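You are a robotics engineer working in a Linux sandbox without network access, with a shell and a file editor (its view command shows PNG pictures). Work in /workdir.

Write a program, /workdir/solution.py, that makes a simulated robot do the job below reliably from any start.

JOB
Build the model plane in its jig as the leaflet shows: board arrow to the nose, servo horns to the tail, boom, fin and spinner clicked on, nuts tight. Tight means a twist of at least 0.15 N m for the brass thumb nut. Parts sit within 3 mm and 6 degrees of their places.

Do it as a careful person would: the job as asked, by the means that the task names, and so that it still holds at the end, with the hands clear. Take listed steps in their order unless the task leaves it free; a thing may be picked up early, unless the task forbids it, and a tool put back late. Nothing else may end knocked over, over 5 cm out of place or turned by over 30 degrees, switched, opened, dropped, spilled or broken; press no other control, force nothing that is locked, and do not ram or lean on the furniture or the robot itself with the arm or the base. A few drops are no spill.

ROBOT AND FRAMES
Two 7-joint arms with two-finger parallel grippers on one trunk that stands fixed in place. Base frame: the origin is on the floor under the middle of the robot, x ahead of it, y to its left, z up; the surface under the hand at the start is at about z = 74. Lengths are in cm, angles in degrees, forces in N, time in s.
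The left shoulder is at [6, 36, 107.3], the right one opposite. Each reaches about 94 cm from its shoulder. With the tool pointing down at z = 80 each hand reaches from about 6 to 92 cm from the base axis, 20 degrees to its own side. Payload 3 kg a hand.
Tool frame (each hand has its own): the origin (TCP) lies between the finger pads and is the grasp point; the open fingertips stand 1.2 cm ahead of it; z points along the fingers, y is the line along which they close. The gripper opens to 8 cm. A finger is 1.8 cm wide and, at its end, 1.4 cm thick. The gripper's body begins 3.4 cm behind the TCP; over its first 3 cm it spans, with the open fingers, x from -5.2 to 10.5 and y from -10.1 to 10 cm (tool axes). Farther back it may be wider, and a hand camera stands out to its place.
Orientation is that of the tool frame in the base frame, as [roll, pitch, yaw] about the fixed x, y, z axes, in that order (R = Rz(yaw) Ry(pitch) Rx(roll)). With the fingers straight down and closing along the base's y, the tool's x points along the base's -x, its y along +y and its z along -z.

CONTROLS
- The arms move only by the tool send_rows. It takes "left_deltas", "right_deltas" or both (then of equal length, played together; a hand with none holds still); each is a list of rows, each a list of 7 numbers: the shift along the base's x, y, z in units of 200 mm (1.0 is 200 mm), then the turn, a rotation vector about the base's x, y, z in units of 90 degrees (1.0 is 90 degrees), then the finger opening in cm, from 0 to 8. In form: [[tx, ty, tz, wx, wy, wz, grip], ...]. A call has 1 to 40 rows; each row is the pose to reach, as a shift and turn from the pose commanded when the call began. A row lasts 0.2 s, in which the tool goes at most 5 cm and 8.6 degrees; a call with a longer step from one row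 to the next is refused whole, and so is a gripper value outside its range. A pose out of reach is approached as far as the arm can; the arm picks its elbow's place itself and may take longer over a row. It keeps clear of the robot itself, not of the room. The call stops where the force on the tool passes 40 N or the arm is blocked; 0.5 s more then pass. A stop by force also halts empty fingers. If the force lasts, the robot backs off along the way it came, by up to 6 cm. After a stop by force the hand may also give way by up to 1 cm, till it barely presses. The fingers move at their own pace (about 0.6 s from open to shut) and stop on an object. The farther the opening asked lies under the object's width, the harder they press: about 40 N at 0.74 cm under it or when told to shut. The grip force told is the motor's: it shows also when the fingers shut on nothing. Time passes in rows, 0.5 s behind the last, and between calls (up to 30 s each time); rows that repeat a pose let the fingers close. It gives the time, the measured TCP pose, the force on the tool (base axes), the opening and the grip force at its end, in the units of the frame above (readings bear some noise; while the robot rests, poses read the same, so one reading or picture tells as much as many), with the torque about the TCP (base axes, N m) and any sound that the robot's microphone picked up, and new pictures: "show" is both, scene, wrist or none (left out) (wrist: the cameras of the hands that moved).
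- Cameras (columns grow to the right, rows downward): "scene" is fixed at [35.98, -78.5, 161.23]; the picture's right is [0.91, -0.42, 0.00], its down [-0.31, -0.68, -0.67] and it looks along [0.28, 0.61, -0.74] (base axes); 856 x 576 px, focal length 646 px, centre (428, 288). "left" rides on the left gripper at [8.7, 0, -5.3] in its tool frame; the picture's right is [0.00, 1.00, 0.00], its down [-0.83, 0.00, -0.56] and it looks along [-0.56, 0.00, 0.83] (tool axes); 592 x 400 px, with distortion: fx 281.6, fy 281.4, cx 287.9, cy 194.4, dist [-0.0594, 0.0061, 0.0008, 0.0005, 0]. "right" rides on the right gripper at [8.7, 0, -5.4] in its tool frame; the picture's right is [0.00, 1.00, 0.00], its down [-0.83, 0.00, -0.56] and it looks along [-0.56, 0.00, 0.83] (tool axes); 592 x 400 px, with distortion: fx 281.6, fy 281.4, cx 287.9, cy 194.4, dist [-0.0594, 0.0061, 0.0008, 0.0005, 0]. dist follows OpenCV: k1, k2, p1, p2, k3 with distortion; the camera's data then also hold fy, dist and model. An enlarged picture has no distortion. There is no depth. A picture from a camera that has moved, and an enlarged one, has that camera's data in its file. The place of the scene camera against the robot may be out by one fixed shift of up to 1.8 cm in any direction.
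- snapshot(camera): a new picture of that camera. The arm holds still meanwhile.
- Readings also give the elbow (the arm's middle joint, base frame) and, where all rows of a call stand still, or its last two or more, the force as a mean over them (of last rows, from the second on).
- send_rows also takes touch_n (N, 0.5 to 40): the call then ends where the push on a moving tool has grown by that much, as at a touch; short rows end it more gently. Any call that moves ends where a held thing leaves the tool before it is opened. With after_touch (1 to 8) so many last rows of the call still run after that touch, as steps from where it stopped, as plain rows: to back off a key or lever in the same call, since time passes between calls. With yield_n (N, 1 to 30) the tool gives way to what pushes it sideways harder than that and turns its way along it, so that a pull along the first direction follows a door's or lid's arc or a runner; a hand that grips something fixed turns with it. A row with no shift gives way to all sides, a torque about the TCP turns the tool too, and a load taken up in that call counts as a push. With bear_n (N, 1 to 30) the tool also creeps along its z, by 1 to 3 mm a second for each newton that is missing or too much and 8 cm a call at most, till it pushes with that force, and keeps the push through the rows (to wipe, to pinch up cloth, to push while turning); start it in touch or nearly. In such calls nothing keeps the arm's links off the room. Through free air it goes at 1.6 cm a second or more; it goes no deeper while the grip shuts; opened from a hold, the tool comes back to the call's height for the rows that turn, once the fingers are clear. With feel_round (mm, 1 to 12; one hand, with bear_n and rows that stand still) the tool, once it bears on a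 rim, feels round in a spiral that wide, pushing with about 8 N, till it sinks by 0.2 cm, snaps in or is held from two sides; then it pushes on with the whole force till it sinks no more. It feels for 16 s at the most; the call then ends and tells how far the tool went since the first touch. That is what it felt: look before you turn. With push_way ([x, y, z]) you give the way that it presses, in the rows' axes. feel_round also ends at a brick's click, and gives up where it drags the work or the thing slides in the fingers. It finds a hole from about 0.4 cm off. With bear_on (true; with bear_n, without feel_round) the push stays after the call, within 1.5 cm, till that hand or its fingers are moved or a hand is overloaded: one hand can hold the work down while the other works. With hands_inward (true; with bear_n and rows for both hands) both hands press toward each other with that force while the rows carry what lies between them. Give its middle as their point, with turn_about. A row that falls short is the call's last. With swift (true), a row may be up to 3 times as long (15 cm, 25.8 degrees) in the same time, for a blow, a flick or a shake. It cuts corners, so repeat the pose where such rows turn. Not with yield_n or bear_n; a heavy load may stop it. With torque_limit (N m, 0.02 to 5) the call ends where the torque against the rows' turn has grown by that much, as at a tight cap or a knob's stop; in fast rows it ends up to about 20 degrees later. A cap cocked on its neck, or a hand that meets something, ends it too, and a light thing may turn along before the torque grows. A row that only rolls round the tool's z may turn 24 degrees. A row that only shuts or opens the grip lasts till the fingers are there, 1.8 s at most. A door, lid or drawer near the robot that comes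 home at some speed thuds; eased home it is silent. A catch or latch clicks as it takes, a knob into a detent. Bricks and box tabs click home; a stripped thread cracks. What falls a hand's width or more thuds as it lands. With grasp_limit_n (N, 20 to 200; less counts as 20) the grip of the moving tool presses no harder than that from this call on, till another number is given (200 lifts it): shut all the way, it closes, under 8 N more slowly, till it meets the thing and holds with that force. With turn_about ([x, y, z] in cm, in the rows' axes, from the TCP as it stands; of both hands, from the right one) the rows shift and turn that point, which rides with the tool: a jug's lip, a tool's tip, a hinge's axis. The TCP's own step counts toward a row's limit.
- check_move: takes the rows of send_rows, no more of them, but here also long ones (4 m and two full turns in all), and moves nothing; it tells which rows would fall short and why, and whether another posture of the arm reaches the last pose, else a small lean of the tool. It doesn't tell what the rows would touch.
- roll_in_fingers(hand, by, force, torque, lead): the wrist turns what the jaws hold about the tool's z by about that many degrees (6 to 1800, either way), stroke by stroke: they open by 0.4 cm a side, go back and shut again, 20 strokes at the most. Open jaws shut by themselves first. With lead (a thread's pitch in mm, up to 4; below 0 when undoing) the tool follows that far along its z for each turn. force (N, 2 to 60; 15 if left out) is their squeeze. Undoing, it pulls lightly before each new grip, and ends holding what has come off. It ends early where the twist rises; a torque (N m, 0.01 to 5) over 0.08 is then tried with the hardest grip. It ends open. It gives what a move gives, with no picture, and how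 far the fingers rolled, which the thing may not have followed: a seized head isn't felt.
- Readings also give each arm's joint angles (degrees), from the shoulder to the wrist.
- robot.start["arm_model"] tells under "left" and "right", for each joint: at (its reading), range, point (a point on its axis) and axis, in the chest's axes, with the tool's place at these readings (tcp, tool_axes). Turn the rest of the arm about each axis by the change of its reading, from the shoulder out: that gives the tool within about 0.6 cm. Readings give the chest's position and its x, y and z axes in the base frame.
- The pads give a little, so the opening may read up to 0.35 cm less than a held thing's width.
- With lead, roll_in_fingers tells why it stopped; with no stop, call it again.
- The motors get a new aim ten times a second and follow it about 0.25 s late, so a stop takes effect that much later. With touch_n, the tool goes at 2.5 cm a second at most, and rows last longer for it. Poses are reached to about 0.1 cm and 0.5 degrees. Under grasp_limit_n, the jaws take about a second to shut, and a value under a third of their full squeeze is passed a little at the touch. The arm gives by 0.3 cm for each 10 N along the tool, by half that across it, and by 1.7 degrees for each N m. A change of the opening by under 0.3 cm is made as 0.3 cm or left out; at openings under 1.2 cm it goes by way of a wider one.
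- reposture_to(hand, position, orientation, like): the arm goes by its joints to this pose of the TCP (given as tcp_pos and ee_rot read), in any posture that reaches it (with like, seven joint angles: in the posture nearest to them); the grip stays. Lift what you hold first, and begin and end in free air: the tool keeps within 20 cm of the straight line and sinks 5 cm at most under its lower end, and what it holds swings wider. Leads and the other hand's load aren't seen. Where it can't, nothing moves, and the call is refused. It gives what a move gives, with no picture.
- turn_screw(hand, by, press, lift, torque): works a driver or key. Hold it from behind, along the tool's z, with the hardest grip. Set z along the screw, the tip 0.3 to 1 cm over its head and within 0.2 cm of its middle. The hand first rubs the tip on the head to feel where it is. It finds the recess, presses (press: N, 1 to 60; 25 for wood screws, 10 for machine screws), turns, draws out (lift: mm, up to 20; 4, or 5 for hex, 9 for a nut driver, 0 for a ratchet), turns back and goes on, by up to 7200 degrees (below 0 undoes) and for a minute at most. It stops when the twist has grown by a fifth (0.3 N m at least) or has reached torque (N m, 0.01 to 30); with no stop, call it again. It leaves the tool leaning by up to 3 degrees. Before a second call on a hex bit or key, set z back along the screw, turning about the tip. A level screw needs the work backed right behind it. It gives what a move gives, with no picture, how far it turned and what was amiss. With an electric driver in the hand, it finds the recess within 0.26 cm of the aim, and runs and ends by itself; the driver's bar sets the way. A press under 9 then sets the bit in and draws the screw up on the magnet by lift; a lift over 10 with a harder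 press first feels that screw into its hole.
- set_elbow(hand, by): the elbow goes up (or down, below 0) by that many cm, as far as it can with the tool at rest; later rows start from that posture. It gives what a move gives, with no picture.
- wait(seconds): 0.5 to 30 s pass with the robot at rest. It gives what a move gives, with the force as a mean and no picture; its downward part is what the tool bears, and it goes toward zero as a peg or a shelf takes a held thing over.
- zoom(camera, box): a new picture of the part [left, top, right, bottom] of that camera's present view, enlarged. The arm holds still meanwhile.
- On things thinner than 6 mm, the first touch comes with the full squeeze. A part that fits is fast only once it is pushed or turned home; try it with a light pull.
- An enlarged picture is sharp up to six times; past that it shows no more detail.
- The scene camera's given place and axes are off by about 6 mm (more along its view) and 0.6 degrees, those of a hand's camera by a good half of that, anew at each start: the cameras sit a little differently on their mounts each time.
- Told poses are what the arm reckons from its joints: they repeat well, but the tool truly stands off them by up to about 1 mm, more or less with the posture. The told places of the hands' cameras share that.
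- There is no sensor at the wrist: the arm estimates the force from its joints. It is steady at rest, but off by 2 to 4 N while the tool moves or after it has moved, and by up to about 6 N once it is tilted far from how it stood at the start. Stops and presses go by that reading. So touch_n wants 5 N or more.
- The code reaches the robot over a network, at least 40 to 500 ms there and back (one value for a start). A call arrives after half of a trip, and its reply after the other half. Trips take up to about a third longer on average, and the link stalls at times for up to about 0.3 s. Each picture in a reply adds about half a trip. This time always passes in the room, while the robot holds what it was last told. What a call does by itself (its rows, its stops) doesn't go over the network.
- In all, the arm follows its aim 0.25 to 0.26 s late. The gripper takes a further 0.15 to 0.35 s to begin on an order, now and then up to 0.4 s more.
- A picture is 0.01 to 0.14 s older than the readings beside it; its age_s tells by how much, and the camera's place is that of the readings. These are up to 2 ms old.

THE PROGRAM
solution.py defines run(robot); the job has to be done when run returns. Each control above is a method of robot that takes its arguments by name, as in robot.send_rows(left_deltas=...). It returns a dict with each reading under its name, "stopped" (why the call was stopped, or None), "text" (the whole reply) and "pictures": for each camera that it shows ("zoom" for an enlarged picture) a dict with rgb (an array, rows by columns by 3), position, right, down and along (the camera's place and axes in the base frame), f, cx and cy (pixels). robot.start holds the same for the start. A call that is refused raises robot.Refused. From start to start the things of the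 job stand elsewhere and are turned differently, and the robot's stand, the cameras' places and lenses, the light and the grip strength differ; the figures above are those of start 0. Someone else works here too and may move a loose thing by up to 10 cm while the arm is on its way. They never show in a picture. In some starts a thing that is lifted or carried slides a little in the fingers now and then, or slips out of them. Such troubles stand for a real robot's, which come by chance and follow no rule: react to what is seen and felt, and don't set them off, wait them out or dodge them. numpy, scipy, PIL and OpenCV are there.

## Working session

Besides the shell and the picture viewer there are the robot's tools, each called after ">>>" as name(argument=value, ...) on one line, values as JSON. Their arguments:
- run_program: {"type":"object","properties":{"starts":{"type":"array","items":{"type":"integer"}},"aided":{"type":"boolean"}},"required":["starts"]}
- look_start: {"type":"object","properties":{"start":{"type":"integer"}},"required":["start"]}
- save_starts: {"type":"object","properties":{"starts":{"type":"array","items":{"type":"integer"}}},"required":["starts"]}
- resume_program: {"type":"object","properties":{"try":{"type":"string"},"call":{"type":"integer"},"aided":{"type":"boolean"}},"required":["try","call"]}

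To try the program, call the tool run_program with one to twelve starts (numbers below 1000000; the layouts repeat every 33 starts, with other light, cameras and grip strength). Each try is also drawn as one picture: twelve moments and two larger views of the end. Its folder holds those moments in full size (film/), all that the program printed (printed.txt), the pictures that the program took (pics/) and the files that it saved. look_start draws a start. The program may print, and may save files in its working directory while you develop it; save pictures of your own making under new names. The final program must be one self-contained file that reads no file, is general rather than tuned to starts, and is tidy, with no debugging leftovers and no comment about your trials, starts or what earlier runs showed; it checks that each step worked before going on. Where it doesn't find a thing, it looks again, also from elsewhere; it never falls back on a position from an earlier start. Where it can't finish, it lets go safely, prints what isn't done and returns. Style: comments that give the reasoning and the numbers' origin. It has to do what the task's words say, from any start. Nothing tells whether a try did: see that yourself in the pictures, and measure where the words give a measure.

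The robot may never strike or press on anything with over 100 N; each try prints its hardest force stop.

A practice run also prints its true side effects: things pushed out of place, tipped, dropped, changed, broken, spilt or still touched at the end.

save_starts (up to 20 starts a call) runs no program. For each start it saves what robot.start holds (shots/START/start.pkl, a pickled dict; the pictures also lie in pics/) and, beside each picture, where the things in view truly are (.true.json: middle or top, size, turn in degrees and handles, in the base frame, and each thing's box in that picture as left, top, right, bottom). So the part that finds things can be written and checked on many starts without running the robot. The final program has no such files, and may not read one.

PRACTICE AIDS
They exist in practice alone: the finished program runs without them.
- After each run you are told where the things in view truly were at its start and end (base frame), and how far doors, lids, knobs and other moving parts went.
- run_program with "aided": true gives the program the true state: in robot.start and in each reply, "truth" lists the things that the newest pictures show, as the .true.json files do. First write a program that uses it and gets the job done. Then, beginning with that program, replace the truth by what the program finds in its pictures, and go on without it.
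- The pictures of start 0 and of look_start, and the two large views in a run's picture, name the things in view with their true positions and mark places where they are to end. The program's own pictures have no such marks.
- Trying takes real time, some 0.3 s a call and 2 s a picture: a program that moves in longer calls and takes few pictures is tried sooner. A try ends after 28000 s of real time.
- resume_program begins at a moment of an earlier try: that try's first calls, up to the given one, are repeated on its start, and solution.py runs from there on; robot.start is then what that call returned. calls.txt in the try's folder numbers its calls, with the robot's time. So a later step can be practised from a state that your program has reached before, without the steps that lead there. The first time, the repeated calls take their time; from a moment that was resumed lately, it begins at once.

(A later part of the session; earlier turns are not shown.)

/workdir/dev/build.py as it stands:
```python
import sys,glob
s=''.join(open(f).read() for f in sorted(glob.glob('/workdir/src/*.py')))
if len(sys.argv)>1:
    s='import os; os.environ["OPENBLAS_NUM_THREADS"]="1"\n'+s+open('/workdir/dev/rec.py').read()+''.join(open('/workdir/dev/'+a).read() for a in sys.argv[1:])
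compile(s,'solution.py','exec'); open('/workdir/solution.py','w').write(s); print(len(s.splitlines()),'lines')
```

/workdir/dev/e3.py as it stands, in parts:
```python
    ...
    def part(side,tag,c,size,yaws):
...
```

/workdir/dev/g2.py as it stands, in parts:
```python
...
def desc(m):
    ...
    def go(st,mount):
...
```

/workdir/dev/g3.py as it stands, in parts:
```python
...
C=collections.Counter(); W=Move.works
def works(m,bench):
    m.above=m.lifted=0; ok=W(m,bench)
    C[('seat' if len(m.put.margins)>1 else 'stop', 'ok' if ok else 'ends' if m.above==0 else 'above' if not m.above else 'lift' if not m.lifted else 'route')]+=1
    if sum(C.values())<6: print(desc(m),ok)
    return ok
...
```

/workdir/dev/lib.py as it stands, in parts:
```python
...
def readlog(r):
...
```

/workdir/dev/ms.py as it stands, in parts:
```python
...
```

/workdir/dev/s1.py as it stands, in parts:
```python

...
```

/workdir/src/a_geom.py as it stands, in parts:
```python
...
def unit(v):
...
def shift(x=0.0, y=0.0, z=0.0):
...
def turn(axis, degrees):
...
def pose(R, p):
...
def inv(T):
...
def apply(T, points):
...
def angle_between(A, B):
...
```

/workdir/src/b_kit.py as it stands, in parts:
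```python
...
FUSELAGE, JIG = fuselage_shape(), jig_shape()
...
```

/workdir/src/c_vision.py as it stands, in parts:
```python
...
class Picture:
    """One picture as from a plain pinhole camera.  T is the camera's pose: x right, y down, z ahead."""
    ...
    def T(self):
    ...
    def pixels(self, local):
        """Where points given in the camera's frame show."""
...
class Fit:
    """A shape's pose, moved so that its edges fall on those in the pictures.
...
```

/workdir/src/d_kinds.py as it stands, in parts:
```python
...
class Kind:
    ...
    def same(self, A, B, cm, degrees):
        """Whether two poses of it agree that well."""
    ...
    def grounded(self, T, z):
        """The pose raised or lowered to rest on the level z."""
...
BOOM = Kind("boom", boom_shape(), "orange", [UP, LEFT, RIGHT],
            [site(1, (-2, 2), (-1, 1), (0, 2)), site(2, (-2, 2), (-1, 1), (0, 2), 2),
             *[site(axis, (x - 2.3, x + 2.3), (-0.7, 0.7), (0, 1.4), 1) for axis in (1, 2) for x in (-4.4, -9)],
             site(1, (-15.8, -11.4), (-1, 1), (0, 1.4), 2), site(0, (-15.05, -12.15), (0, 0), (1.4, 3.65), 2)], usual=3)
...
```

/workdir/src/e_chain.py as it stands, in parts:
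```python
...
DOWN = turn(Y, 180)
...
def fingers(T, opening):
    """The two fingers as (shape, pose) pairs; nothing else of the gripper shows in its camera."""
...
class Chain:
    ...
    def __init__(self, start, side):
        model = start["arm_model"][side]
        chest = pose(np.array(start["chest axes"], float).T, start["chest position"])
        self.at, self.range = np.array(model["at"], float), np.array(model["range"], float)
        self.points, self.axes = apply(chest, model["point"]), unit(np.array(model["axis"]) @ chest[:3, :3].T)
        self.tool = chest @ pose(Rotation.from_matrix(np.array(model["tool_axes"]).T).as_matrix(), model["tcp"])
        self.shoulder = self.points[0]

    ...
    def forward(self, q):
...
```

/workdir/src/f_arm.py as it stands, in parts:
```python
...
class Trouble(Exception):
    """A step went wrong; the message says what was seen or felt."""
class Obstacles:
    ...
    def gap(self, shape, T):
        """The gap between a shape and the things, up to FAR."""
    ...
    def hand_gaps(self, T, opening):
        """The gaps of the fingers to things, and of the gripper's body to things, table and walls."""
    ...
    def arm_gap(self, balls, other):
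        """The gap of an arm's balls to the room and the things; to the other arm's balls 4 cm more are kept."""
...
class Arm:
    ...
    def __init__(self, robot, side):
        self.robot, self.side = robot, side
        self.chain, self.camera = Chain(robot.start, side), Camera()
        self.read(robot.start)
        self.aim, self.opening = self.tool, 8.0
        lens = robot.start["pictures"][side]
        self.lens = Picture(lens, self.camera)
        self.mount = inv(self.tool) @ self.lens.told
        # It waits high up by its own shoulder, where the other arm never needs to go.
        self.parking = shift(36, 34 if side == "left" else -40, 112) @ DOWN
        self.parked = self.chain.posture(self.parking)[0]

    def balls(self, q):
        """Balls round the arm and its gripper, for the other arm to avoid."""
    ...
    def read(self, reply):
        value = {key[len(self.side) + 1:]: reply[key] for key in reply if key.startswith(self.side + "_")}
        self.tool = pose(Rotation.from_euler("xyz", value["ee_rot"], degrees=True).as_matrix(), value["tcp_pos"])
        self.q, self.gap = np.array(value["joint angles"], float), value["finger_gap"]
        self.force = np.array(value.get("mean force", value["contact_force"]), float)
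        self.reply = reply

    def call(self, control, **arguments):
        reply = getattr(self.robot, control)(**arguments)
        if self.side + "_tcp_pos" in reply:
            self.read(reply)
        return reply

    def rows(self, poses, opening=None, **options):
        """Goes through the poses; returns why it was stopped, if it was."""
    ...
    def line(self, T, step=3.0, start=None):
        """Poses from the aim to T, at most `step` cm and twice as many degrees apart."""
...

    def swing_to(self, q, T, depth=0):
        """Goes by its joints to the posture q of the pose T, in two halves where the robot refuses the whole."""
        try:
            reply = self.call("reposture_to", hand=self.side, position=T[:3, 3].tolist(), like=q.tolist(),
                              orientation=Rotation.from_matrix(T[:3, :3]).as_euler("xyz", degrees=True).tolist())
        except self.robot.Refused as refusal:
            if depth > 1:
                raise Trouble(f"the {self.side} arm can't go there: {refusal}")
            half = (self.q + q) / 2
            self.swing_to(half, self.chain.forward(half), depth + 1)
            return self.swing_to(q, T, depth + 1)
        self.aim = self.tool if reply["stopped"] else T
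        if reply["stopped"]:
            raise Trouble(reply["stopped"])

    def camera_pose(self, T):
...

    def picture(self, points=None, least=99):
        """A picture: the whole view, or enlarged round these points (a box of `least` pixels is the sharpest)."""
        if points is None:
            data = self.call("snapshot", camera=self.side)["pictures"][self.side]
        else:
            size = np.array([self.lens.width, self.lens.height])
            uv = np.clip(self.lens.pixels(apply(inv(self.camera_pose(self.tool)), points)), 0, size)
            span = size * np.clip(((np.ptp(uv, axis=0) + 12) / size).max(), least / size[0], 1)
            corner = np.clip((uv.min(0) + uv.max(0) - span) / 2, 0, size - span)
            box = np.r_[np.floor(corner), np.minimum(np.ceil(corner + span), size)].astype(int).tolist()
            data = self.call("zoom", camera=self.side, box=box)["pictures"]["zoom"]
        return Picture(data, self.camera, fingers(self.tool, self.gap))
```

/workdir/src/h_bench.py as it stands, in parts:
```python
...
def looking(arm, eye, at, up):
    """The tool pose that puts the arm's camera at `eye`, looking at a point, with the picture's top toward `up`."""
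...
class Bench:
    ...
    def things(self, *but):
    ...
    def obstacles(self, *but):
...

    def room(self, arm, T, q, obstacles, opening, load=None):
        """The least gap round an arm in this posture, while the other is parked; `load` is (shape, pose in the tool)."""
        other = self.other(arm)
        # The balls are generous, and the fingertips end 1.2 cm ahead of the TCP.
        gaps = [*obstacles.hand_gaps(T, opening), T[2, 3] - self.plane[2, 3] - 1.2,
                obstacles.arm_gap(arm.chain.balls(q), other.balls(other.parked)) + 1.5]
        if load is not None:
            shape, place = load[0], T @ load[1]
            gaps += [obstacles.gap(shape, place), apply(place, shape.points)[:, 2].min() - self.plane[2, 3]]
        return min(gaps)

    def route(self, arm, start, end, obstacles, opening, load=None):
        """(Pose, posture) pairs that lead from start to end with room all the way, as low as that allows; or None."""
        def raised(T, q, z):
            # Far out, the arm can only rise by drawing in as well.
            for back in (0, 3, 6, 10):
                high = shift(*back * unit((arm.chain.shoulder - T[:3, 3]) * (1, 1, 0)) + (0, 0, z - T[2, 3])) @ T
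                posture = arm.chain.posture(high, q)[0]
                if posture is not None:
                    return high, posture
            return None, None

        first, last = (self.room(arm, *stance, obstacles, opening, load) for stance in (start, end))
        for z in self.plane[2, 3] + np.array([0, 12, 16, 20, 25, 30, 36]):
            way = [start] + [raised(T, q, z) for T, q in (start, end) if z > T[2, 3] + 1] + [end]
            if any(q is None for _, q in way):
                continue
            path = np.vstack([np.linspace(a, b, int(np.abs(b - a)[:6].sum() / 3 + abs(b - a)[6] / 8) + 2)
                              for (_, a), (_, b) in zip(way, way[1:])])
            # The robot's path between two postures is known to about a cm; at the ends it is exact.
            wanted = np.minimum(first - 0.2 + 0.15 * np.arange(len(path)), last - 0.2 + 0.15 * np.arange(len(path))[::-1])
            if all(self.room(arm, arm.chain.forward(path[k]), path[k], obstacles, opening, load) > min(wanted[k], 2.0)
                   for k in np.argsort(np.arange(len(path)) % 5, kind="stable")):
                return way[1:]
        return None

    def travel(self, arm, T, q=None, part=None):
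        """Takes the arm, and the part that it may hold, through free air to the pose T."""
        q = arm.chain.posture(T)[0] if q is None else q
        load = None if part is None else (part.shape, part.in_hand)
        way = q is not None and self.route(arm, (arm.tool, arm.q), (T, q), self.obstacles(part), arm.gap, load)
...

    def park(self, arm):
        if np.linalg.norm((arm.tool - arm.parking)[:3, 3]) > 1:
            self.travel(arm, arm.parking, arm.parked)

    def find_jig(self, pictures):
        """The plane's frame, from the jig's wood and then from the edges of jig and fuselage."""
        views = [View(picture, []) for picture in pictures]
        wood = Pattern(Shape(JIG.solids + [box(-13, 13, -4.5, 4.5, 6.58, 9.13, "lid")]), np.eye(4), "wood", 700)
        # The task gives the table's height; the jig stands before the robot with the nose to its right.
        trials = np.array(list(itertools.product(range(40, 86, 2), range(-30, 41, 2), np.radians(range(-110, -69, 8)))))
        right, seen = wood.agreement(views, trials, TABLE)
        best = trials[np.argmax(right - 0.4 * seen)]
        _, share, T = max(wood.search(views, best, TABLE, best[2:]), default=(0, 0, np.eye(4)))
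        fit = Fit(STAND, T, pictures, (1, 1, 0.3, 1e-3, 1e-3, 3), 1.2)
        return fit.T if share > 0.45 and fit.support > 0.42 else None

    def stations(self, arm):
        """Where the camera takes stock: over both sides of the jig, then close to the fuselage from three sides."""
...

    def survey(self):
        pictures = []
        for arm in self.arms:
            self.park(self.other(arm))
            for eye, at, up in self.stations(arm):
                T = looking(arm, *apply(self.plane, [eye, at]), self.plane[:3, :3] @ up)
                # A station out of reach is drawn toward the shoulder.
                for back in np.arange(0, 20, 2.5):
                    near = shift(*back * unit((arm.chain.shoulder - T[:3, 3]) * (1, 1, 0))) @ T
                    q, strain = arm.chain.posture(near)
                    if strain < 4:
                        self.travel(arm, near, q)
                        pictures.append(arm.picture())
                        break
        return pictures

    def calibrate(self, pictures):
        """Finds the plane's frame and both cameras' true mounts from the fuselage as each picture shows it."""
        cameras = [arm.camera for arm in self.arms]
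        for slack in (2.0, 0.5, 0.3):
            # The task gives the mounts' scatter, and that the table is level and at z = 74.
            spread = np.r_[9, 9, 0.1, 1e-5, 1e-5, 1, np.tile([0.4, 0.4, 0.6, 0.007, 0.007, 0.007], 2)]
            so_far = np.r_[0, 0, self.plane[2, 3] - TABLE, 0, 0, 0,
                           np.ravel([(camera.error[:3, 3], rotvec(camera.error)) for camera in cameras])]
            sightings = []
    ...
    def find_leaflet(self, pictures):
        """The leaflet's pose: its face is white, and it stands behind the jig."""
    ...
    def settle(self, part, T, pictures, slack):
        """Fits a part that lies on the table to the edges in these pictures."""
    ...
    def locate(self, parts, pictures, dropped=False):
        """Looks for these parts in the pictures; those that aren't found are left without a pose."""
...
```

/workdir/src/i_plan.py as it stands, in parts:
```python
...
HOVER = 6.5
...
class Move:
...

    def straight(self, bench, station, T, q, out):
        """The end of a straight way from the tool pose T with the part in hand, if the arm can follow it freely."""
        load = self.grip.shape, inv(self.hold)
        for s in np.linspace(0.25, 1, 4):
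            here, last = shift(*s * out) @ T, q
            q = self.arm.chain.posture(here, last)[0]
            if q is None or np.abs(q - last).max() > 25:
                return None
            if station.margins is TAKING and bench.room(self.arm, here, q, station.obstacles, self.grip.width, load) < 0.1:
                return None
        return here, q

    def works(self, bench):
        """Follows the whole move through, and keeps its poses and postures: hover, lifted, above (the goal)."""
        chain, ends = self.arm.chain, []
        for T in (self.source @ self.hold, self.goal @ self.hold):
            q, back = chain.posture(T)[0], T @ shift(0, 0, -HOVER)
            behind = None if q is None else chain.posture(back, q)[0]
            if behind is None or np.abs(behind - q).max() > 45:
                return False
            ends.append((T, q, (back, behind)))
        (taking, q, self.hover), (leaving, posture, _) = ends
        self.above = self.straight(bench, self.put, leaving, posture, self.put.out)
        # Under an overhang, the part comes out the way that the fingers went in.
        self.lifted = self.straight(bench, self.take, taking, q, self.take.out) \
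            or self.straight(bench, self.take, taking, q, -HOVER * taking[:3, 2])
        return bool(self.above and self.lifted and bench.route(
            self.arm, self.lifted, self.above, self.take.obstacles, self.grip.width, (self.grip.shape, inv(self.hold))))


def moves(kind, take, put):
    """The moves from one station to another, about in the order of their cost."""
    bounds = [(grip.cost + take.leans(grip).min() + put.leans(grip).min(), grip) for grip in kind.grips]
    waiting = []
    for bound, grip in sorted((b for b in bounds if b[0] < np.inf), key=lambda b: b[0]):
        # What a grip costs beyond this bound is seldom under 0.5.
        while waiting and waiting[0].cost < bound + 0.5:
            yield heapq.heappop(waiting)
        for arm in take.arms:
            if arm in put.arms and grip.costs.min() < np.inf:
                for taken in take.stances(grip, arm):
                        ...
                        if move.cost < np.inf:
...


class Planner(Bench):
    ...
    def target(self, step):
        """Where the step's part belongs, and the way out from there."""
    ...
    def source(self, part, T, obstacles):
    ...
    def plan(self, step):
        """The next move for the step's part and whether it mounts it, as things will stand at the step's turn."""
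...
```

```bash
cd /workdir; python - <<'EOF'
p='src/h_bench.py'; s=open(p).read()
a=s.index("    def room(self"); b=s.index("    def park(self")
s=s[:a]+'''    def room(self, arm, T, q, obstacles, opening, load=None):
        """The least gap round an arm in this posture, while the other is parked; `load` is (shape, pose in the tool)."""
        other = self.other(arm)
        # The balls are generous, and the fingertips end 1.2 cm ahead of the TCP.
        gaps = [*obstacles.hand_gaps(T, opening), T[2, 3] - self.plane[2, 3] - 1.2,
                obstacles.arm_gap(arm.chain.balls(q), other.balls(other.parked)) + 2.5]
        if load is not None:
            shape, place = load[0], T @ load[1]
            gaps += [obstacles.gap(shape, place), apply(place, shape.points)[:, 2].min() - self.plane[2, 3]]
        return min(gaps)

    def way_out(self, arm, T, start, *among):
        """The nearest pose and posture with 2 cm of room that a straight line leads to from these, or None."""
        least = self.room(arm, T, start, *among)
        if least >= 2:
            return T, start
        back, aside = -T[:3, 2], self.plane[:3, 1] * np.sign(apply(inv(self.plane), T[:3, 3])[1])
        for way in unit([Z, Z + back, back, Z + aside, Z + 3 * aside, Z + unit(arm.chain.shoulder - T[:3, 3])]):
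            q = start
            for distance in (0.6, 1.3, *np.arange(2.1, 18, 1.2)):
                here, last = shift(*distance * way) @ T, q
                q = arm.chain.posture(here, last)[0]
                room = -1 if q is None or np.abs(q - last).max() > 25 else self.room(arm, here, q, *among)
                if room >= 2:
                    return here, q
                if room < min(least - 0.05, 0.25):
                    break
        return None

    def route(self, arm, start, end, *among):
        """Poses and postures that lead from start to end, or None.  The first and the last leg are straight; between
        them the arm goes by its joints, on a path that is known to about a cm, and as low as there is room."""
        def raised(T, q, z):
            # Far out, the arm can only rise by drawing in as well.
            for back in (0, 3, 6, 10):
                high = shift(*back * unit((arm.chain.shoulder - T[:3, 3]) * (1, 1, 0)) + (0, 0, z - T[2, 3])) @ T
                posture = arm.chain.posture(high, q)[0]
                if posture is not None:
                    return high, posture
            return None, None

        first, last = self.way_out(arm, *start, *among), self.way_out(arm, *end, *among)
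        for z in self.plane[2, 3] + np.array([0, 12, 16, 20, 25, 30, 36]) if first and last else ():
            way = [first] + [raised(T, q, z) for T, q in (first, last) if z > T[2, 3] + 1] + [last]
            if all(q is not None for _, q in way):
                path = np.vstack([np.linspace(a, b, int(np.abs(b - a)[:6].sum() / 3 + abs(b - a)[6] / 8) + 2)
                                  for (_, a), (_, b) in zip(way, way[1:])])
                if all(self.room(arm, arm.chain.forward(q), q, *among) > 1.5 for k in range(5) for q in path[k::5]):
                    return way + [end]
        return None

    def travel(self, arm, T, q=None, part=None):
        """Takes the arm, and the part that it may hold, through free air to the pose T."""
        q = arm.chain.posture(T)[0] if q is None else q
        load = None if part is None else (part.shape, part.in_hand)
        way = q is not None and self.route(arm, (arm.aim, arm.q), (T, q), self.obstacles(part), arm.gap, load)
        if not way:
            raise Trouble(f"no free way for the {arm.side} arm")
        arm.go(way[0][0])
        for place, posture in way[1:-1]:
            arm.swing_to(posture, place)
        arm.go(T)

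'''+s[b:]
open(p,'w').write(s)
p='src/f_arm.py'; s=open(p).read()
s=s.replace('''    def swing_to(self, q, T, depth=0):''','''    def go(self, T, step=1.5, **options):
        """Goes straight to T, where nothing should be in the way."""
        if np.abs(T - self.aim).max() > 1e-4 and self.rows(self.line(T, step), **options):
            raise Trouble(self.reply["stopped"])

    def swing_to(self, q, T, depth=0):''')
open(p,'w').write(s)
p='src/i_plan.py'; s=open(p).read()
a=s.index("    def straight(self"); b=s.index("def moves(kind")
s=s[:a]+'''    def works(self, bench):
        """Follows the whole move through, and keeps the poses and postures at its `hover` and `above` its goal."""
        def follow(T, q, shifted):
            for s in (0.25, 0.5, 0.75, 1):
                here, last = shift(*s * shifted) @ T, q
                q = None if last is None else self.arm.chain.posture(here, last)[0]
                if q is None or np.abs(q - last).max() > 30:
                    return None
            return here, q

        taking, leaving = ((T, self.arm.chain.posture(T)[0]) for T in (self.source @ self.hold, self.goal @ self.hold))
        self.hover, self.above = follow(*taking, -HOVER * taking[0][:3, 2]), follow(*leaving, self.put.out)
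        return bool(self.hover and self.above and follow(*leaving, -HOVER / 2 * leaving[0][:3, 2]) and bench.route(
            self.arm, taking, self.above, self.take.obstacles, self.grip.width, (self.grip.shape, inv(self.hold))))


'''+s[b:]
open(p,'w').write(s)
p='dev/g3.py'; s=open(p).read()
s=s.replace("'ends' if m.above==0 else 'above' if not m.above else 'lift' if not m.lifted else 'route'","'hover' if not m.hover else 'above' if not m.above else 'route'")
s=s.replace("    if sum(C.values())<6: print(desc(m),ok)","    if sum(C.values())<4:\n        print(desc(m),ok,*[m.arm.chain.posture(m.source@m.hold@shift(0,0,-d))[0] for d in (0,6.5) if not m.hover])")
open(p,'w').write(s)
EOF
for n in 11 16 18 19; do python dev/g3.py 017_start0 $n; done
```

```text
fin [  16.12  -26.23    1.05   96.46    0.03 -153.81] [ 35.79 -24.64  75.05]
l c2.8 w4.4+1.2/0.7 +46>-50 h[0.   1.17 1.15] True
l c2.8 w4.4+1.2/0.7 +46>-50 h[0.   1.17 1.15] True {('seat', 'ok'): 1} 1s
thumb nut [  -9.55   -8.57    0.     -0.02   -0.03 -156.96] [53.44  1.03 74.  ]
r c2.3 w2.4+0.6/0.7 -20>-20 h[-0.45  0.    1.64] True
r c0.1 w2.4+1.2/0.7 -0>-0 h[-0.    0.    1.42] True
r c2.3 w2.4+0.6/0.7 -20>-20 h[-0.45  0.    1.64] False {('stop', 'ok'): 1, ('seat', 'ok'): 1} 2s
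propeller [-38.77  22.97   0.     0.05  -0.03 -60.55] [84.98 30.26 74.  ]
l c0.7 w1.5+1.2/0.7 -10>-10 h[-0.18  0.    1.53] True
r c2.4 w1.5+1.2/0.7 +40>-50 h[-0.22  0.    1.73] False
r c2.4 w1.5+1.2/0.7 +40>-50 h[0.22 0.   1.73] False
l c0.7 w1.5+1.2/0.7 -10>-10 h[-0.18  0.    1.53] False {('stop', 'ok'): 1, ('seat', 'route'): 2, ('seat', 'ok'): 1} 2s
spinner [ 15.61  -7.53   1.23 180.    83.28 -96.84] [ 54.49 -24.13  75.22]
l c3.6 w2.2+0.6/0.7 -33>-33 h[-0.76  0.   -0.34] True
r c0.6 w2.2+1.2/0.7 +27>+20 h[-0.81  0.    1.13] True
l c3.6 w2.2+0.6/0.7 -33>-33 h[-0.76  0.   -0.34] False {('stop', 'ok'): 1, ('seat', 'ok'): 1} 2s
```

```bash
cd /workdir; python dev/build.py s1.py; cp -r src bak/src_$(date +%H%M)
```

```text
1699 lines
```

>>> run_program(starts=[3])

```text
start 3: the program ran to its end; ended at 41 s after 30 calls; force stops 0; side effects: none; picture: runs/018_start3/film.png
truly, at the start (base frame, cm): yellow battery middle [59.0, 50.6, 75.1], turned -63.0 degrees; purple receiver middle [45.3, 21.2, 74.9], turned -129.0 degrees; tail servo middle [68.1, 48.9, 75.8], turned -128.0 degrees; tail servo middle [38.8, 20.4, 75.8], turned 142.0 degrees; blue spacer middle [79.1, 35.6, 74.6], turned 164.0 degrees; blue spacer middle [75.2, 24.7, 74.6], turned 65.0 degrees; blue spacer middle [75.5, 3.5, 74.6], turned -87.0 degrees; blue spacer middle [61.5, -19.6, 74.6], turned 111.0 degrees; controller board middle [65.0, -28.5, 74.5], turned -25.0 degrees; cardboard tailplane middle [60.1, 36.8, 74.6], turned 143.0 degrees; green-tipped wing middle [49.1, -29.0, 75.5], turned -100.0 degrees; red-tipped wing middle [80.8, -22.1, 75.5], turned 32.0 degrees; wing bridge middle [79.2, 19.8, 74.4], turned -1.0 degrees; red motor middle [49.5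, 3.6, 76.7], turned -12.0 degrees; small propeller middle [81.2, 47.3, 74.5], turned -60.0 degrees; tail boom middle [92.4, 26.0, 75.0], turned -65.0 degrees
truly, at the end (base frame, cm): yellow battery middle [59.0, 50.6, 75.1], turned -63.0 degrees; purple receiver middle [45.3, 21.2, 74.9], turned -129.0 degrees; tail servo middle [68.1, 48.9, 75.8], turned -128.0 degrees; tail servo middle [38.8, 20.4, 75.8], turned 142.0 degrees; blue spacer middle [79.1, 35.6, 74.6], turned 164.0 degrees; blue spacer middle [75.2, 24.7, 74.6], turned 65.0 degrees; blue spacer middle [75.5, 3.5, 74.6], turned -87.0 degrees; blue spacer middle [61.5, -19.6, 74.6], turned 111.0 degrees; controller board middle [65.0, -28.5, 74.5], turned -25.0 degrees; cardboard tailplane middle [60.1, 36.8, 74.6], turned 143.0 degrees; green-tipped wing middle [49.1, -29.0, 75.5], turned -100.0 degrees; red-tipped wing middle [80.8, -22.1, 75.5], turned 32.0 degrees; wing bridge middle [79.2, 19.8, 74.4], turned -1.0 degrees; red motor middle [49.5, 3.6, 76.7], turned -12.0 degrees; small propeller middle [81.2, 47.3, 74.5], turned -60.0 degrees; tail boom middle [92.4, 26.0, 75.0], turned -65.0 degrees
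True True missing []
30 calls, sim 41 s, real 41 s
```

```bash
cd /workdir; python - <<'EOF'
p='src/f_arm.py'; s=open(p).read()
s=s.replace('''    def swing_to(self, q, T, depth=0):''','''    def trim(self, T):
        """Goes to T in free air, and takes out what the readings still show to be amiss."""
        self.go(T, 1.0)
        for _ in range(3):
            if np.linalg.norm((self.tool - T)[:3, 3]) > 0.025 or angle_between(self.tool, T) > 0.2:
                self.aim = self.tool
                self.go(T)

    def feel(self, T, newtons=6.0, step=0.2):
        """Goes slowly toward T till it touches something; returns how far it still is from there."""
        self.rows(self.line(T, step), touch_n=newtons)
        return (T - self.tool)[:3, 3]

    def jaws(self, opening):
        if abs(opening - self.opening) > 0.01:
            self.rows([self.aim], opening)

    def swing_to(self, q, T, depth=0):''')
s=s.replace('''        self.reply = reply
''','''        self.reply = reply
''')
s=s.replace('''            self.read(reply)
        return reply
''','''            self.read(reply)
        self.clicks += "click" in reply["text"]
        return reply
''')
s=s.replace("        self.aim, self.opening = self.tool, 8.0\n","        self.aim, self.opening, self.clicks = self.tool, 8.0, 0\n")
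s=s.replace('''    def picture(self, points=None, least=99):
        """A picture: the whole view, or enlarged round these points (a box of `least` pixels is the sharpest)."""
        if points is None:''','''    def picture(self, middle=None, radius=0.0):
        """A picture: the whole view, or enlarged round a ball.  Past six times, it would show no more detail."""
        if middle is None:''')
a=s.index("            size = np.array([self.lens.width"); b=s.index("            box = np.r_[np.floor(corner)")
s=s[:a]+'''            size, local = np.array([self.lens.width, self.lens.height]), apply(inv(self.camera_pose(self.tool)), middle)
            span = size * np.clip(2 * radius * self.lens.f / max(local[2], 3) / size[1], 1 / 6, 1)
            corner = np.clip(self.lens.pixels(local) - span / 2, 0, size - span)
'''+s[b:]
open(p,'w').write(s)
EOF
cat > src/j_job.py <<'EOF'


# ----------------------------------------------------------------------------------------------
# The job: taking parts, setting them down or in place, and checking each of these.
# ----------------------------------------------------------------------------------------------

class Job(Planner):
    def take_stock(self):
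        first = [Picture(self.robot.start["pictures"][arm.side], arm.camera, fingers(arm.tool, arm.gap)) for arm in self.arms]
        self.plane = self.find_jig(first)
        pictures = self.survey()
        self.calibrate(pictures)
        self.leaflet = self.find_leaflet(pictures)
        self.locate(self.parts, pictures)

    def views(self, arm, part, T, near):
        """Pictures of a part in the pose T: a close one round the point `near`, and a whole one if the part is large."""
        if part.shape.radius < 4:
            return [arm.picture(apply(T, part.shape.middle), part.shape.radius + 0.3)]
        return [arm.picture(near, 3.0), arm.picture()]

    def search(self, part, near):
        """Looks for a part that isn't where it was thought to be: round that point, then all over the table."""
        arm = min(self.arms, key=lambda arm: np.linalg.norm(arm.chain.shoulder - near))
        self.park(self.other(arm))
        part.T, pictures = None, []
        toward = unit((arm.chain.shoulder - near) * (1, 1, 0))
        for angle in (0, 70, -70):
            side = apply(turn(Z, angle), toward)
            if self.look_from(arm, np.r_[near[:2], self.plane[2, 3] + 28] + 10 * side, np.r_[near[:2], self.plane[2, 3]], -side):
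                pictures.append(arm.picture())
                if len(pictures) > 1:
                    self.locate([part], pictures, dropped=True)
                    if part.T is not None:
                        return
        self.locate([part], self.survey(), dropped=True)

    def take(self, part, move):
        """Takes a part from the table, after a close look at it."""
        arm = move.arm
        self.park(self.other(arm))
        self.travel(arm, *move.hover)
        arm.jaws(move.opening)
        site = move.grip.T[:3, 3]
        fit = self.settle(part, move.source, self.views(arm, part, move.source, apply(move.source, site)), 0.5)
        self.log("  hover", f"{fit.support:.2f}/{fit.count}", fit.moved[:3], np.degrees(fit.moved[3:]))
        if fit.support < 0.45:
            self.search(part, apply(part.T, part.shape.middle))
            raise Trouble("it isn't where it was")
        # A round part shows no turn about its axis.
        source = shift(*(apply(fit.T, site) - apply(move.source, site))) @ move.source if part.kind.round and abs(fit.T[2, 2]) > 0.7 \
            else min((fit.T @ S for S in part.kind.alike), key=lambda T: angle_between(T, move.source))
        part.T = source = part.kind.grounded(source, self.plane[2, 3])
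        if not part.kind.same(source, move.source, 0.4, 5):
            raise Trouble("it has moved a little")
        tool = source @ move.hold
        arm.trim(tool @ shift(0, 0, -3.0))
        left = arm.feel(tool, 8, 0.4)
        if np.linalg.norm(left) > 0.25:
            raise Trouble(f"the hand touched something {np.linalg.norm(left):.1f} cm early")
        # Shutting centres the part between the pads and turns its faces square to them.
        part.in_hand = shift(*(apply(inv(arm.tool) @ source, site) - apply(inv(move.hold), site)) * (1, 0, 1)) @ inv(move.hold)
        arm.jaws(0)
        self.log("  shut", left, "gap %.2f of %.2f" % (arm.gap, move.grip.width), arm.reply[arm.side + "_grasp_force"])
        if not -0.55 < arm.gap - move.grip.width < 0.15:
            part.in_hand = None
            raise Trouble(f"the jaws shut to {arm.gap:.1f} cm, not {move.grip.width:.1f} cm")

    def check_hold(self, arm, part, pictures):
        """Measures how the part sits in the fingers.  It can slide along the pads and turn about their normal."""
        T, others = arm.tool @ part.in_hand, self.things(part)
        firm = Fit(part.shape, T, pictures, (0.07, 0.06, 0.07, 0.7, 1.0, 0.7), 0.25, arm.tool, arm.tool[:3, 3], others)
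        slid = Fit(part.shape, T, pictures, (0.5, 0.06, 0.5, 1.0, 10, 1.0), 1.0, arm.tool, arm.tool[:3, 3], others)
        fit = slid if slid.support > firm.support + 0.06 else firm
        self.log("  hold", f"{firm.support:.2f} {slid.support:.2f}/{firm.count}", firm.moved[:3], np.degrees(firm.moved[3:]), slid.moved[:3], np.degrees(slid.moved[3:]))
        if fit.support < 0.4:
            raise Trouble("it doesn't show in the fingers as it should")
        part.in_hand = inv(arm.tool) @ fit.T

    def base_seen(self, step, pictures, part_pose):
        """The pose of what the step's part goes on, as these pictures show it: this takes out the arm's own error."""
        base, where = step.on and step.on.part, self.target(step)[0][:3, 3]
        shape, T = (base.shape, base.T) if base else (FUSELAGE, self.plane)
        others = [thing for thing in self.things(step.part, base) if thing[0] is not shape] + [(step.kind.shape, part_pose)]
        fit = Fit(shape, T, pictures, (0.12, 0.12, 0.1, *[0.7 if base else 0.2] * 3), 0.3, pivot=where, others=others)
        self.log("  base", f"{fit.support:.2f}/{fit.count}", fit.moved[:3], np.degrees(fit.moved[3:]), np.sqrt(np.diag(fit.covariance))[:3] * 10)
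        return fit.T @ inv(T) if fit.support > 0.35 else np.eye(4)

    def let_go(self, arm, part, opening):
        part.T, part.in_hand = arm.tool @ part.in_hand, None
        arm.jaws(opening)
        arm.go(arm.aim @ shift(0, 0, -HOVER / 2), 0.6)

    def set_down(self, part, move, T):
        """Sets the held part down on the table, in about the pose T."""
        arm = move.arm
        self.travel(arm, shift(0, 0, 3) @ T @ move.hold, part=part)
        self.check_hold(arm, part, self.views(arm, part, arm.tool @ part.in_hand, arm.tool[:3, 3]))
        tool = part.kind.grounded(T @ move.hold @ part.in_hand, self.plane[2, 3] + 0.04) @ inv(part.in_hand)
        arm.go(shift(0, 0, 0.8) @ tool, 1.0)
        left = arm.feel(tool)
        self.log("  down", left)
        self.let_go(arm, part, move.release)
        part.T = part.kind.grounded(shift(*(part.T - T)[:3, 3]) @ T, self.plane[2, 3])

    def insert(self, step, move):
        """Brings the held part onto its pegs or into its pocket, aiming by a picture that shows both."""
        arm, part = move.arm, step.part
        seat, out = self.target(step)
        self.travel(arm, *move.above, part=part)
        for attempt in range(4):
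            pictures = self.views(arm, part, arm.tool @ part.in_hand, arm.tool[:3, 3])
            pictures += [arm.picture(seat[:3, 3] + step.lead / 2 * out, 4.5)] if len(pictures) < 2 else []
            self.check_hold(arm, part, pictures)
            goal = self.base_seen(step, pictures, arm.tool @ part.in_hand) @ move.goal
            tool, way = goal @ inv(part.in_hand), np.linalg.norm(move.put.out) - 1
            arm.trim(shift(*(way + 0.25) * out) @ tool)
            left = -arm.feel(tool) @ out
            self.log("  in", "left %.2f of %.2f" % (left, way), arm.force, (arm.reply["stopped"] or "")[:60], arm.clicks)
            if 0.12 < left < way - 0.35:
                left = -arm.feel(tool, 15) @ out
                self.log("  on", "left %.2f" % left, arm.force, (arm.reply["stopped"] or "")[:60], arm.clicks)
            if left < way - 0.35 or step.fix == "thread":
                return tool
            arm.go(shift(*(way + 1) * out) @ tool, 0.5)
        raise Trouble("it doesn't go in")

    def press(self, arm, out, clicks):
        """Pushes the held part home, harder each time, till it clicks."""
        for newtons in (12, 22, 33):
            if arm.clicks > clicks:
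                break
            before = arm.tool
            arm.rows([arm.aim] * 6, bear_n=newtons, push_way=(-out).tolist())
            arm.aim = arm.tool
            self.log("  press", newtons, (arm.tool - before)[:3, 3], arm.force, arm.reply["text"].split("chest axes")[1][60:300].replace("\n", " / "))
        return arm.clicks > clicks

    def tighten(self, arm):
        for _ in range(5):
            before = arm.tool
            reply = arm.call("roll_in_fingers", hand=arm.side, by=1800, force=15, torque=0.25, lead=1.0)
            arm.aim, arm.opening = arm.tool, arm.gap
            self.log("  roll", (arm.tool - before)[:3, 3], arm.gap, reply["stopped"], reply["text"].split("chest axes")[1][60:500].replace("\n", " / "))
            if reply["stopped"]:
                break

    def check_seat(self, arm, step):
        """Looks at the part in its place; returns how far out it stands along its way in, and its other errors."""
        part, (seat, out) = step.part, self.target(step)
        pictures = self.views(arm, part, part.T, seat[:3, 3])
        pictures += [arm.picture(seat[:3, 3], 4.5)] if len(pictures) < 2 else []
        drift = self.base_seen(step, pictures, part.T)
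        seat = min((seat @ S for S in part.kind.alike), key=lambda T: angle_between(T, part.T))
        axes = pose(np.c_[unit(np.cross(self.plane[:3, 1], out)), self.plane[:3, 1], out], (0, 0, 0))
        others = [(shape, drift @ T) for shape, T in self.things(part)]
        fit = Fit(part.shape, drift @ seat, pictures, (0.06, 0.06, 0.4, 1.5, 1.5, 1.5), 0.7, axes, (drift @ seat)[:3, 3], others)
        self.log("  seat", f"{fit.support:.2f}/{fit.count}", fit.moved[:3], np.degrees(fit.moved[3:]))
        part.T = inv(drift) @ fit.T
        return fit

    def mount(self, step, move):
        arm, part, clicks = move.arm, step.part, move.arm.clicks
        self.insert(step, move)
        out = self.target(step)[1]
        if step.fix == "click" and np.linalg.norm(move.put.out) > step.lead + 0.9:
            self.press(arm, out, clicks)
        if step.fix == "thread":
            self.tighten(arm)
        self.let_go(arm, part, move.release)
        self.check_seat(arm, step)
        part.mounted = True

    def advance(self, step, mounting):
        """Brings the step's part to where it can be mounted from and, if asked to, mounts it."""
        part = step.part
        for _ in range(8):
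            if part.T is None:
                self.locate([part], self.survey(), dropped=True)
            move, last = self.plan(step)
            if move is None:
                raise Trouble("no way to take it was found")
            if last and not mounting:
                return
            self.log(step.kind.name, "mount" if last else "stop", describe(move))
            try:
                self.take(part, move)
            except Trouble as trouble:
                self.log("  TROUBLE", trouble)
                move.arm.jaws(move.opening)
                continue
            if last:
                return self.mount(step, move)
            self.set_down(part, move, move.goal)

    def build(self):
        for k, step in enumerate(self.steps):
            if not step.part.mounted:
                # From the boom on, the plane overhangs the table: first clear away what would be caught under it.
                for later in self.steps[k + 1:] if step.kind is BOOM else ():
                    self.advance(later, False)
                    self.checkpoint()
                self.advance(step, True)
                self.checkpoint()
        for arm in self.arms:
            self.park(arm)

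    def checkpoint(self):
        pass
EOF
python - <<'EOF'
p='/workdir/src/h_bench.py'; s=open(p).read()
a=s.index("    def survey(self)"); b=s.index("    def calibrate")
s=s[:a]+'''    def look_from(self, arm, eye, at, up):
        """Takes the camera there, or as far toward there as the arm goes with ease; returns whether it went."""
        for back in np.arange(0, 20, 2.5):
            T = looking(arm, eye + back * unit((arm.chain.shoulder - eye) * (1, 1, 0)), at, up)
            q, strain = arm.chain.posture(T)
            if strain < 4 and self.route(arm, (arm.aim, arm.q), (T, q), self.obstacles(), arm.gap):
                self.travel(arm, T, q)
                return True
        return False

    def survey(self):
        pictures = []
        for arm in self.arms:
            self.park(self.other(arm))
            arm.jaws(8)
            for eye, at, up in self.stations(arm):
                if self.look_from(arm, *apply(self.plane, [eye, at]), self.plane[:3, :3] @ up):
                    pictures.append(arm.picture())
        return pictures

'''+s[b:]
open(p,'w').write(s)
EOF
cat >> dev/rec.py <<'EOF'
def describe(m):
    t=lambda T:'%+.0f'%(np.degrees(np.arccos(np.clip(-T[2,2],-1,1)))*(1 if T[2,0]>=0 else -1))
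    return f"{m.arm.side[0]} c{m.cost:.1f} w{m.grip.width:.1f}+{m.opening-m.grip.width:.1f}/{m.release-m.grip.width:.1f} {t(m.source@m.hold)}>{t(m.goal@m.hold)} h{m.hold[:3,3]}"
def state_of(b):
    return dict(plane=b.plane, leaflet=b.leaflet, cams=[(a.camera.error, a.camera.cast) for a in b.arms], parts=[p.T for p in b.parts],
                mounted=[p.mounted for p in b.parts], arms=[(a.aim, a.opening, a.clicks) for a in b.arms], n=b.robot.n)
def harness(b):
    f = open("log.txt", "w"); states = []
    def log(*w): f.write("%d " % b.robot.n + " ".join(map(str, w)) + "\n"); f.flush()
    def checkpoint():
        states.append(state_of(b)); _pk.dump(states, open("states.pkl", "wb"))
        if len(states) == 1: _pk.dump(states[0], open("state.pkl", "wb"))
    b.log, b.checkpoint = log, checkpoint
def restore(b, S):
    b.plane, b.leaflet = S["plane"], S["leaflet"]
    for a, (e, c), (aim, op, ck) in zip(b.arms, S["cams"], S["arms"]): a.camera.error, a.camera.cast, a.aim, a.opening, a.clicks = e, c, aim, op, ck
    for p, T, m in zip(b.parts, S["parts"], S["mounted"]): p.T, p.mounted = T, m
EOF
cat > dev/s3.py <<'EOF'

@guarded
def run(robot):
    b = Job(robot); harness(b); b.take_stock(); b.checkpoint(); b.build()
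EOF
python dev/build.py s3.py; head -5 runs/018_start3/calls.txt | cut -c1-200; tail -2 runs/018_start3/calls.txt | cut -c1-200
```

```text
1936 lines
1 2.9 s reposture_to
2 4.4 s reposture_to
3 4.5 s snapshot
4 6.9 s reposture_to
5 7.0 s snapshot
29 41.0 s reposture_to
30 41.0 s snapshot
```

>>> run_program(starts=[0])

```text
start 0: the program ran to its end; ended at 123 s after 66 calls; force stops 0; side effects: none; picture: runs/019_start0/film.png
truly, at the start (base frame, cm): yellow battery middle [73.1, 44.2, 75.1], turned 67.0 degrees; purple receiver middle [49.3, 9.9, 74.9], turned 133.0 degrees; tail servo middle [44.5, 18.1, 75.8], turned 86.0 degrees; tail servo middle [56.6, 8.2, 75.8], turned -89.0 degrees; blue spacer middle [41.4, 38.0, 74.6], turned 119.0 degrees; blue spacer middle [55.4, 16.9, 74.6], turned -92.0 degrees; blue spacer middle [62.1, 27.9, 74.6], turned -93.0 degrees; blue spacer middle [76.4, 3.4, 74.6], turned 18.0 degrees; controller board middle [71.4, -16.9, 74.5], turned 46.0 degrees; cardboard tailplane middle [51.5, 30.3, 74.6], turned -92.0 degrees; green-tipped wing middle [60.5, -47.7, 75.5], turned 29.0 degrees; red-tipped wing middle [79.5, -40.8, 75.5], turned -157.0 degrees; wing bridge middle [82.0, -24.0, 74.4], turned 7.0 degrees; red motor middle [47.4, -1.9, 76.7], turned 107.0 degrees; small propeller middle [85.0, 30.2, 74.5], turned -151.0 degrees; tail boom middle [67.9, 11.5, 75.9], turned -88.0 degrees
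truly, at the end (base frame, cm): yellow battery middle [73.1, 44.2, 75.1], turned 67.0 degrees; purple receiver middle [49.3, 9.9, 74.9], turned 133.0 degrees; tail servo middle [55.1, 30.1, 75.0], turned -167.0 degrees; tail servo middle [60.3, -2.4, 82.7], turned -90.0 degrees; blue spacer middle [55.4, 16.9, 74.6], turned -92.0 degrees; blue spacer middle [62.1, 27.9, 74.6], turned -93.0 degrees; blue spacer middle [76.4, 3.4, 74.6], turned 18.0 degrees; controller board middle [71.4, -16.9, 74.5], turned 46.0 degrees; cardboard tailplane middle [51.5, 30.4, 74.6], turned -92.0 degrees; green-tipped wing middle [60.5, -47.7, 75.5], turned 29.0 degrees; red-tipped wing middle [79.5, -40.8, 75.5], turned -157.0 degrees; wing bridge middle [82.0, -24.0, 74.4], turned 7.0 degrees; red motor middle [47.4, -1.9, 76.7], turned 107.0 degrees; small propeller middle [85.0, 30.2, 74.5], turned -151.0 degrees; tail boom middle [67.9, 11.5, 75.9], turned -88.0 degrees; cardboard fin middle [39.6, -23.3, 74.6], turned 116.0 degrees
Traceback (most recent call last):
  File "solution.py", line 1779, in insert
    self.travel(arm, *move.above, part=part)
    ~~~~~~~~~~~^^^^^^^^^^^^^^^^^^^^^^^^^^^^^
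  File "solution.py", line 1339, in travel
    arm.swing_to(posture, place)
    ~~~~~~~~~~~~^^^^^^^^^^^^^^^^
  File "solution.py", line 1128, in swing_to
    raise Trouble(reply["stopped"])
<run_path>.Trouble: stopped (left hand): the held thing left the tool; the commanded pose is now the measured one
66 calls, sim 123 s, real 109 s
```

```bash
cd /workdir; tail -n +24 runs/019_start0/log.txt | cut -c1-220; tail -8 runs/019_start0/calls.txt; cat > dev/lg.py <<'EOF'
exec(open('/workdir/dev/lib.py').read())
L=[e for e in readlog(sys.argv[1]) if e[0]=='call']; a,z=int(sys.argv[2]),int(sys.argv[3])
for i,e in enumerate(L,1):
    if a<=i<=z:
        kw,o=e[2],e[3]; s=kw.get('hand') or kw.get('camera') or ('left' if 'left_deltas' in kw else 'right')
        opt={k:v for k,v in kw.items() if k in('touch_n','bear_n','feel_round','by')}
        if s+'_tcp_pos' in o: print(i,e[1][:6],s[0],len(kw.get(s+'_deltas',[])),opt or '','t%.1f'%o['t'],np.array(o[s+'_tcp_pos']),np.array(o[s+'_ee_rot']),'F',np.array(o[s+'_contact_force']).round(0),'g',o[s+'_finger_gap'],o[s+'_grasp_force'],(o['stopped'] or '')[:40])
        else: print(i,e[1])
EOF
python dev/lg.py 019_start0 55 66
```

```text
34   hover 0.65/428 [0.02 0.01 0.03] [0.04 0.06 0.27]
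38   shut [ 0.02 -0.03 -0.02] gap 1.27 of 1.30 39.7
45   hold 0.70 0.70/667 [ 0.07 -0.09  0.03] [-0.46  0.36 -0.26] [ 0.07 -0.1   0.03] [-0.39  0.39 -0.07]
45   base 0.83/667 [0.04 0.07 0.03] [ 0.02 -0.11 -0.11] [0.03 0.04 0.1 ]
48   in left 0.04 of 1.00 [-1.1  1.1  3.3]  0
52   base 0.83/1079 [0.01 0.09 0.05] [ 0.04 -0.11  0.01] [0.03 0.03 0.11]
52   seat 0.74/841 [-0.08  0.02  0.06] [-0.44  0.84  0.04]
52 servo mount l c1.3 w1.3+1.2/0.2 -0>-0 h[0.24 0.   2.4 ]
57   hover 0.61/518 [ 0.03  0.07 -0.01] [-0.04  0.06  0.35]
63   shut [-0.05  0.07  0.04] gap 1.27 of 1.30 40.0
59 111.6 s send_rows
60 112.8 s send_rows
61 113.9 s send_rows
62 116.4 s send_rows
63 118.0 s send_rows
64 119.5 s send_rows
65 121.5 s reposture_to
66 123.2 s reposture_to
55 repost l 0  t106.6 [44.52 18.54 82.89] [-179.9    0.   -94.3] F [-1.  1.  1.] g 1.57 0.1 
56 send_r l 1  t108.1 [44.51 18.54 82.9 ] [-179.9    0.   -94.3] F [-1.  1.  1.] g 2.47 0.1 
57 zoom
58 send_r l 4  t110.5 [44.54 18.61 79.36] [179.9   0.1 -93.8] F [-2.  0.  1.] g 2.47 0.1 
59 send_r l 1  t111.6 [44.58 18.7  79.37] [179.9   0.1 -93.8] F [-1.  0.  0.] g 2.47 0.2 
60 send_r l 1  t112.8 [44.56 18.71 79.5 ] [180.    0.1 -94.3] F [-0. -0. -0.] g 2.47 0.0 
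61 send_r l 1  t113.9 [44.64 18.68 79.33] [179.7  -0.4 -93.7] F [-2.  1.  1.] g 2.47 0.1 
62 send_r l 8 {'touch_n': 8} t116.4 [44.61 18.59 76.35] [179.8  -0.4 -93.8] F [-1.  0.  2.] g 2.47 0.1 
63 send_r l 1  t118.0 [44.61 18.6  76.36] [179.8  -0.4 -93.8] F [-1.  0.  2.] g 1.27 40.0 
64 send_r l 2  t119.5 [44.56 18.66 78.46] [179.8  -0.4 -93.8] F [-1.  1.  0.] g 1.27 40.4 
65 repost l 0  t121.5 [44.53 18.64 89.96] [179.9   0.  -94. ] F [-1.  0. -0.] g 1.27 39.5 
66 repost l 0  t123.2 [45.59 18.02 90.2 ] [ 179.9    0.  -100.1] F [-1.  1. -0.] g 0.0 31.3 stopped (left hand): the held thing left
```

```bash
cd /workdir; cat > dev/s4.py <<'EOF'

@guarded
def run(robot):
    b = Bench(robot); L, R = b.arms
    f = lambda a, T: "%+.0f %+.0f %+.0f (%.1f)" % (*((a.tool - T)[:3, 3] * 100), angle_between(a.tool, T))
    for a, T in ((L, shift(62, 8, 94) @ turn(Z, 60) @ DOWN), (R, shift(62, -12, 96) @ turn(Z, -90) @ turn(Y, 45) @ DOWN)):
        o = b.other(a); o.swing_to(o.parked, o.parking)
        up = shift(0, 0, 1.2) @ T
        a.swing_to(a.chain.posture(up)[0], up); print(a.side, "rp", f(a, up))
        out = []
        for k in range(3): a.go(T, 0.2); out.append("v " + f(a, T)); a.go(up, 0.6); out.append("^ " + f(a, up))
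        print(" | ".join(out)); out = []
        a.go(T, 0.2)
        for k in range(3): a.rows([T] * 8); out.append("hold " + f(a, T))
        print(" | ".join(out)); out = []
        for dx in (0.05, 0.1, -0.05):
            S = shift(dx, -dx, 0); a.go(S @ up, 0.6); a.go(S @ T, 0.2); out.append(f"{dx} " + f(a, S @ T))
        print(" | ".join(out)); out = []
        a.go(up, 0.6)
        for k in range(1, 6): S = shift(0, 0, -0.4 * k) @ up; a.go(S, 0.2); out.append(f(a, S))
        print("steps", " | ".join(out)); out = []
        for k in range(3):
            S = shift(0.07 * k, 0.05 * k, 0) @ T; a.swing_to(a.chain.posture(S, a.q)[0], S); out.append(f(a, S))
        print("rp", " | ".join(out)); out = []
        for k in range(3):
            wig = [shift(0.3 * d * np.cos(2.2 * i), 0.3 * d * np.sin(2.2 * i), 0.2 * d * (-1) ** i) @ T for i, d in enumerate(np.linspace(1, 0, 10))]
            a.rows(wig); out.append(f(a, T))
        print("wiggle", " | ".join(out))
EOF
python dev/build.py s4.py
```

```text
1960 lines
```

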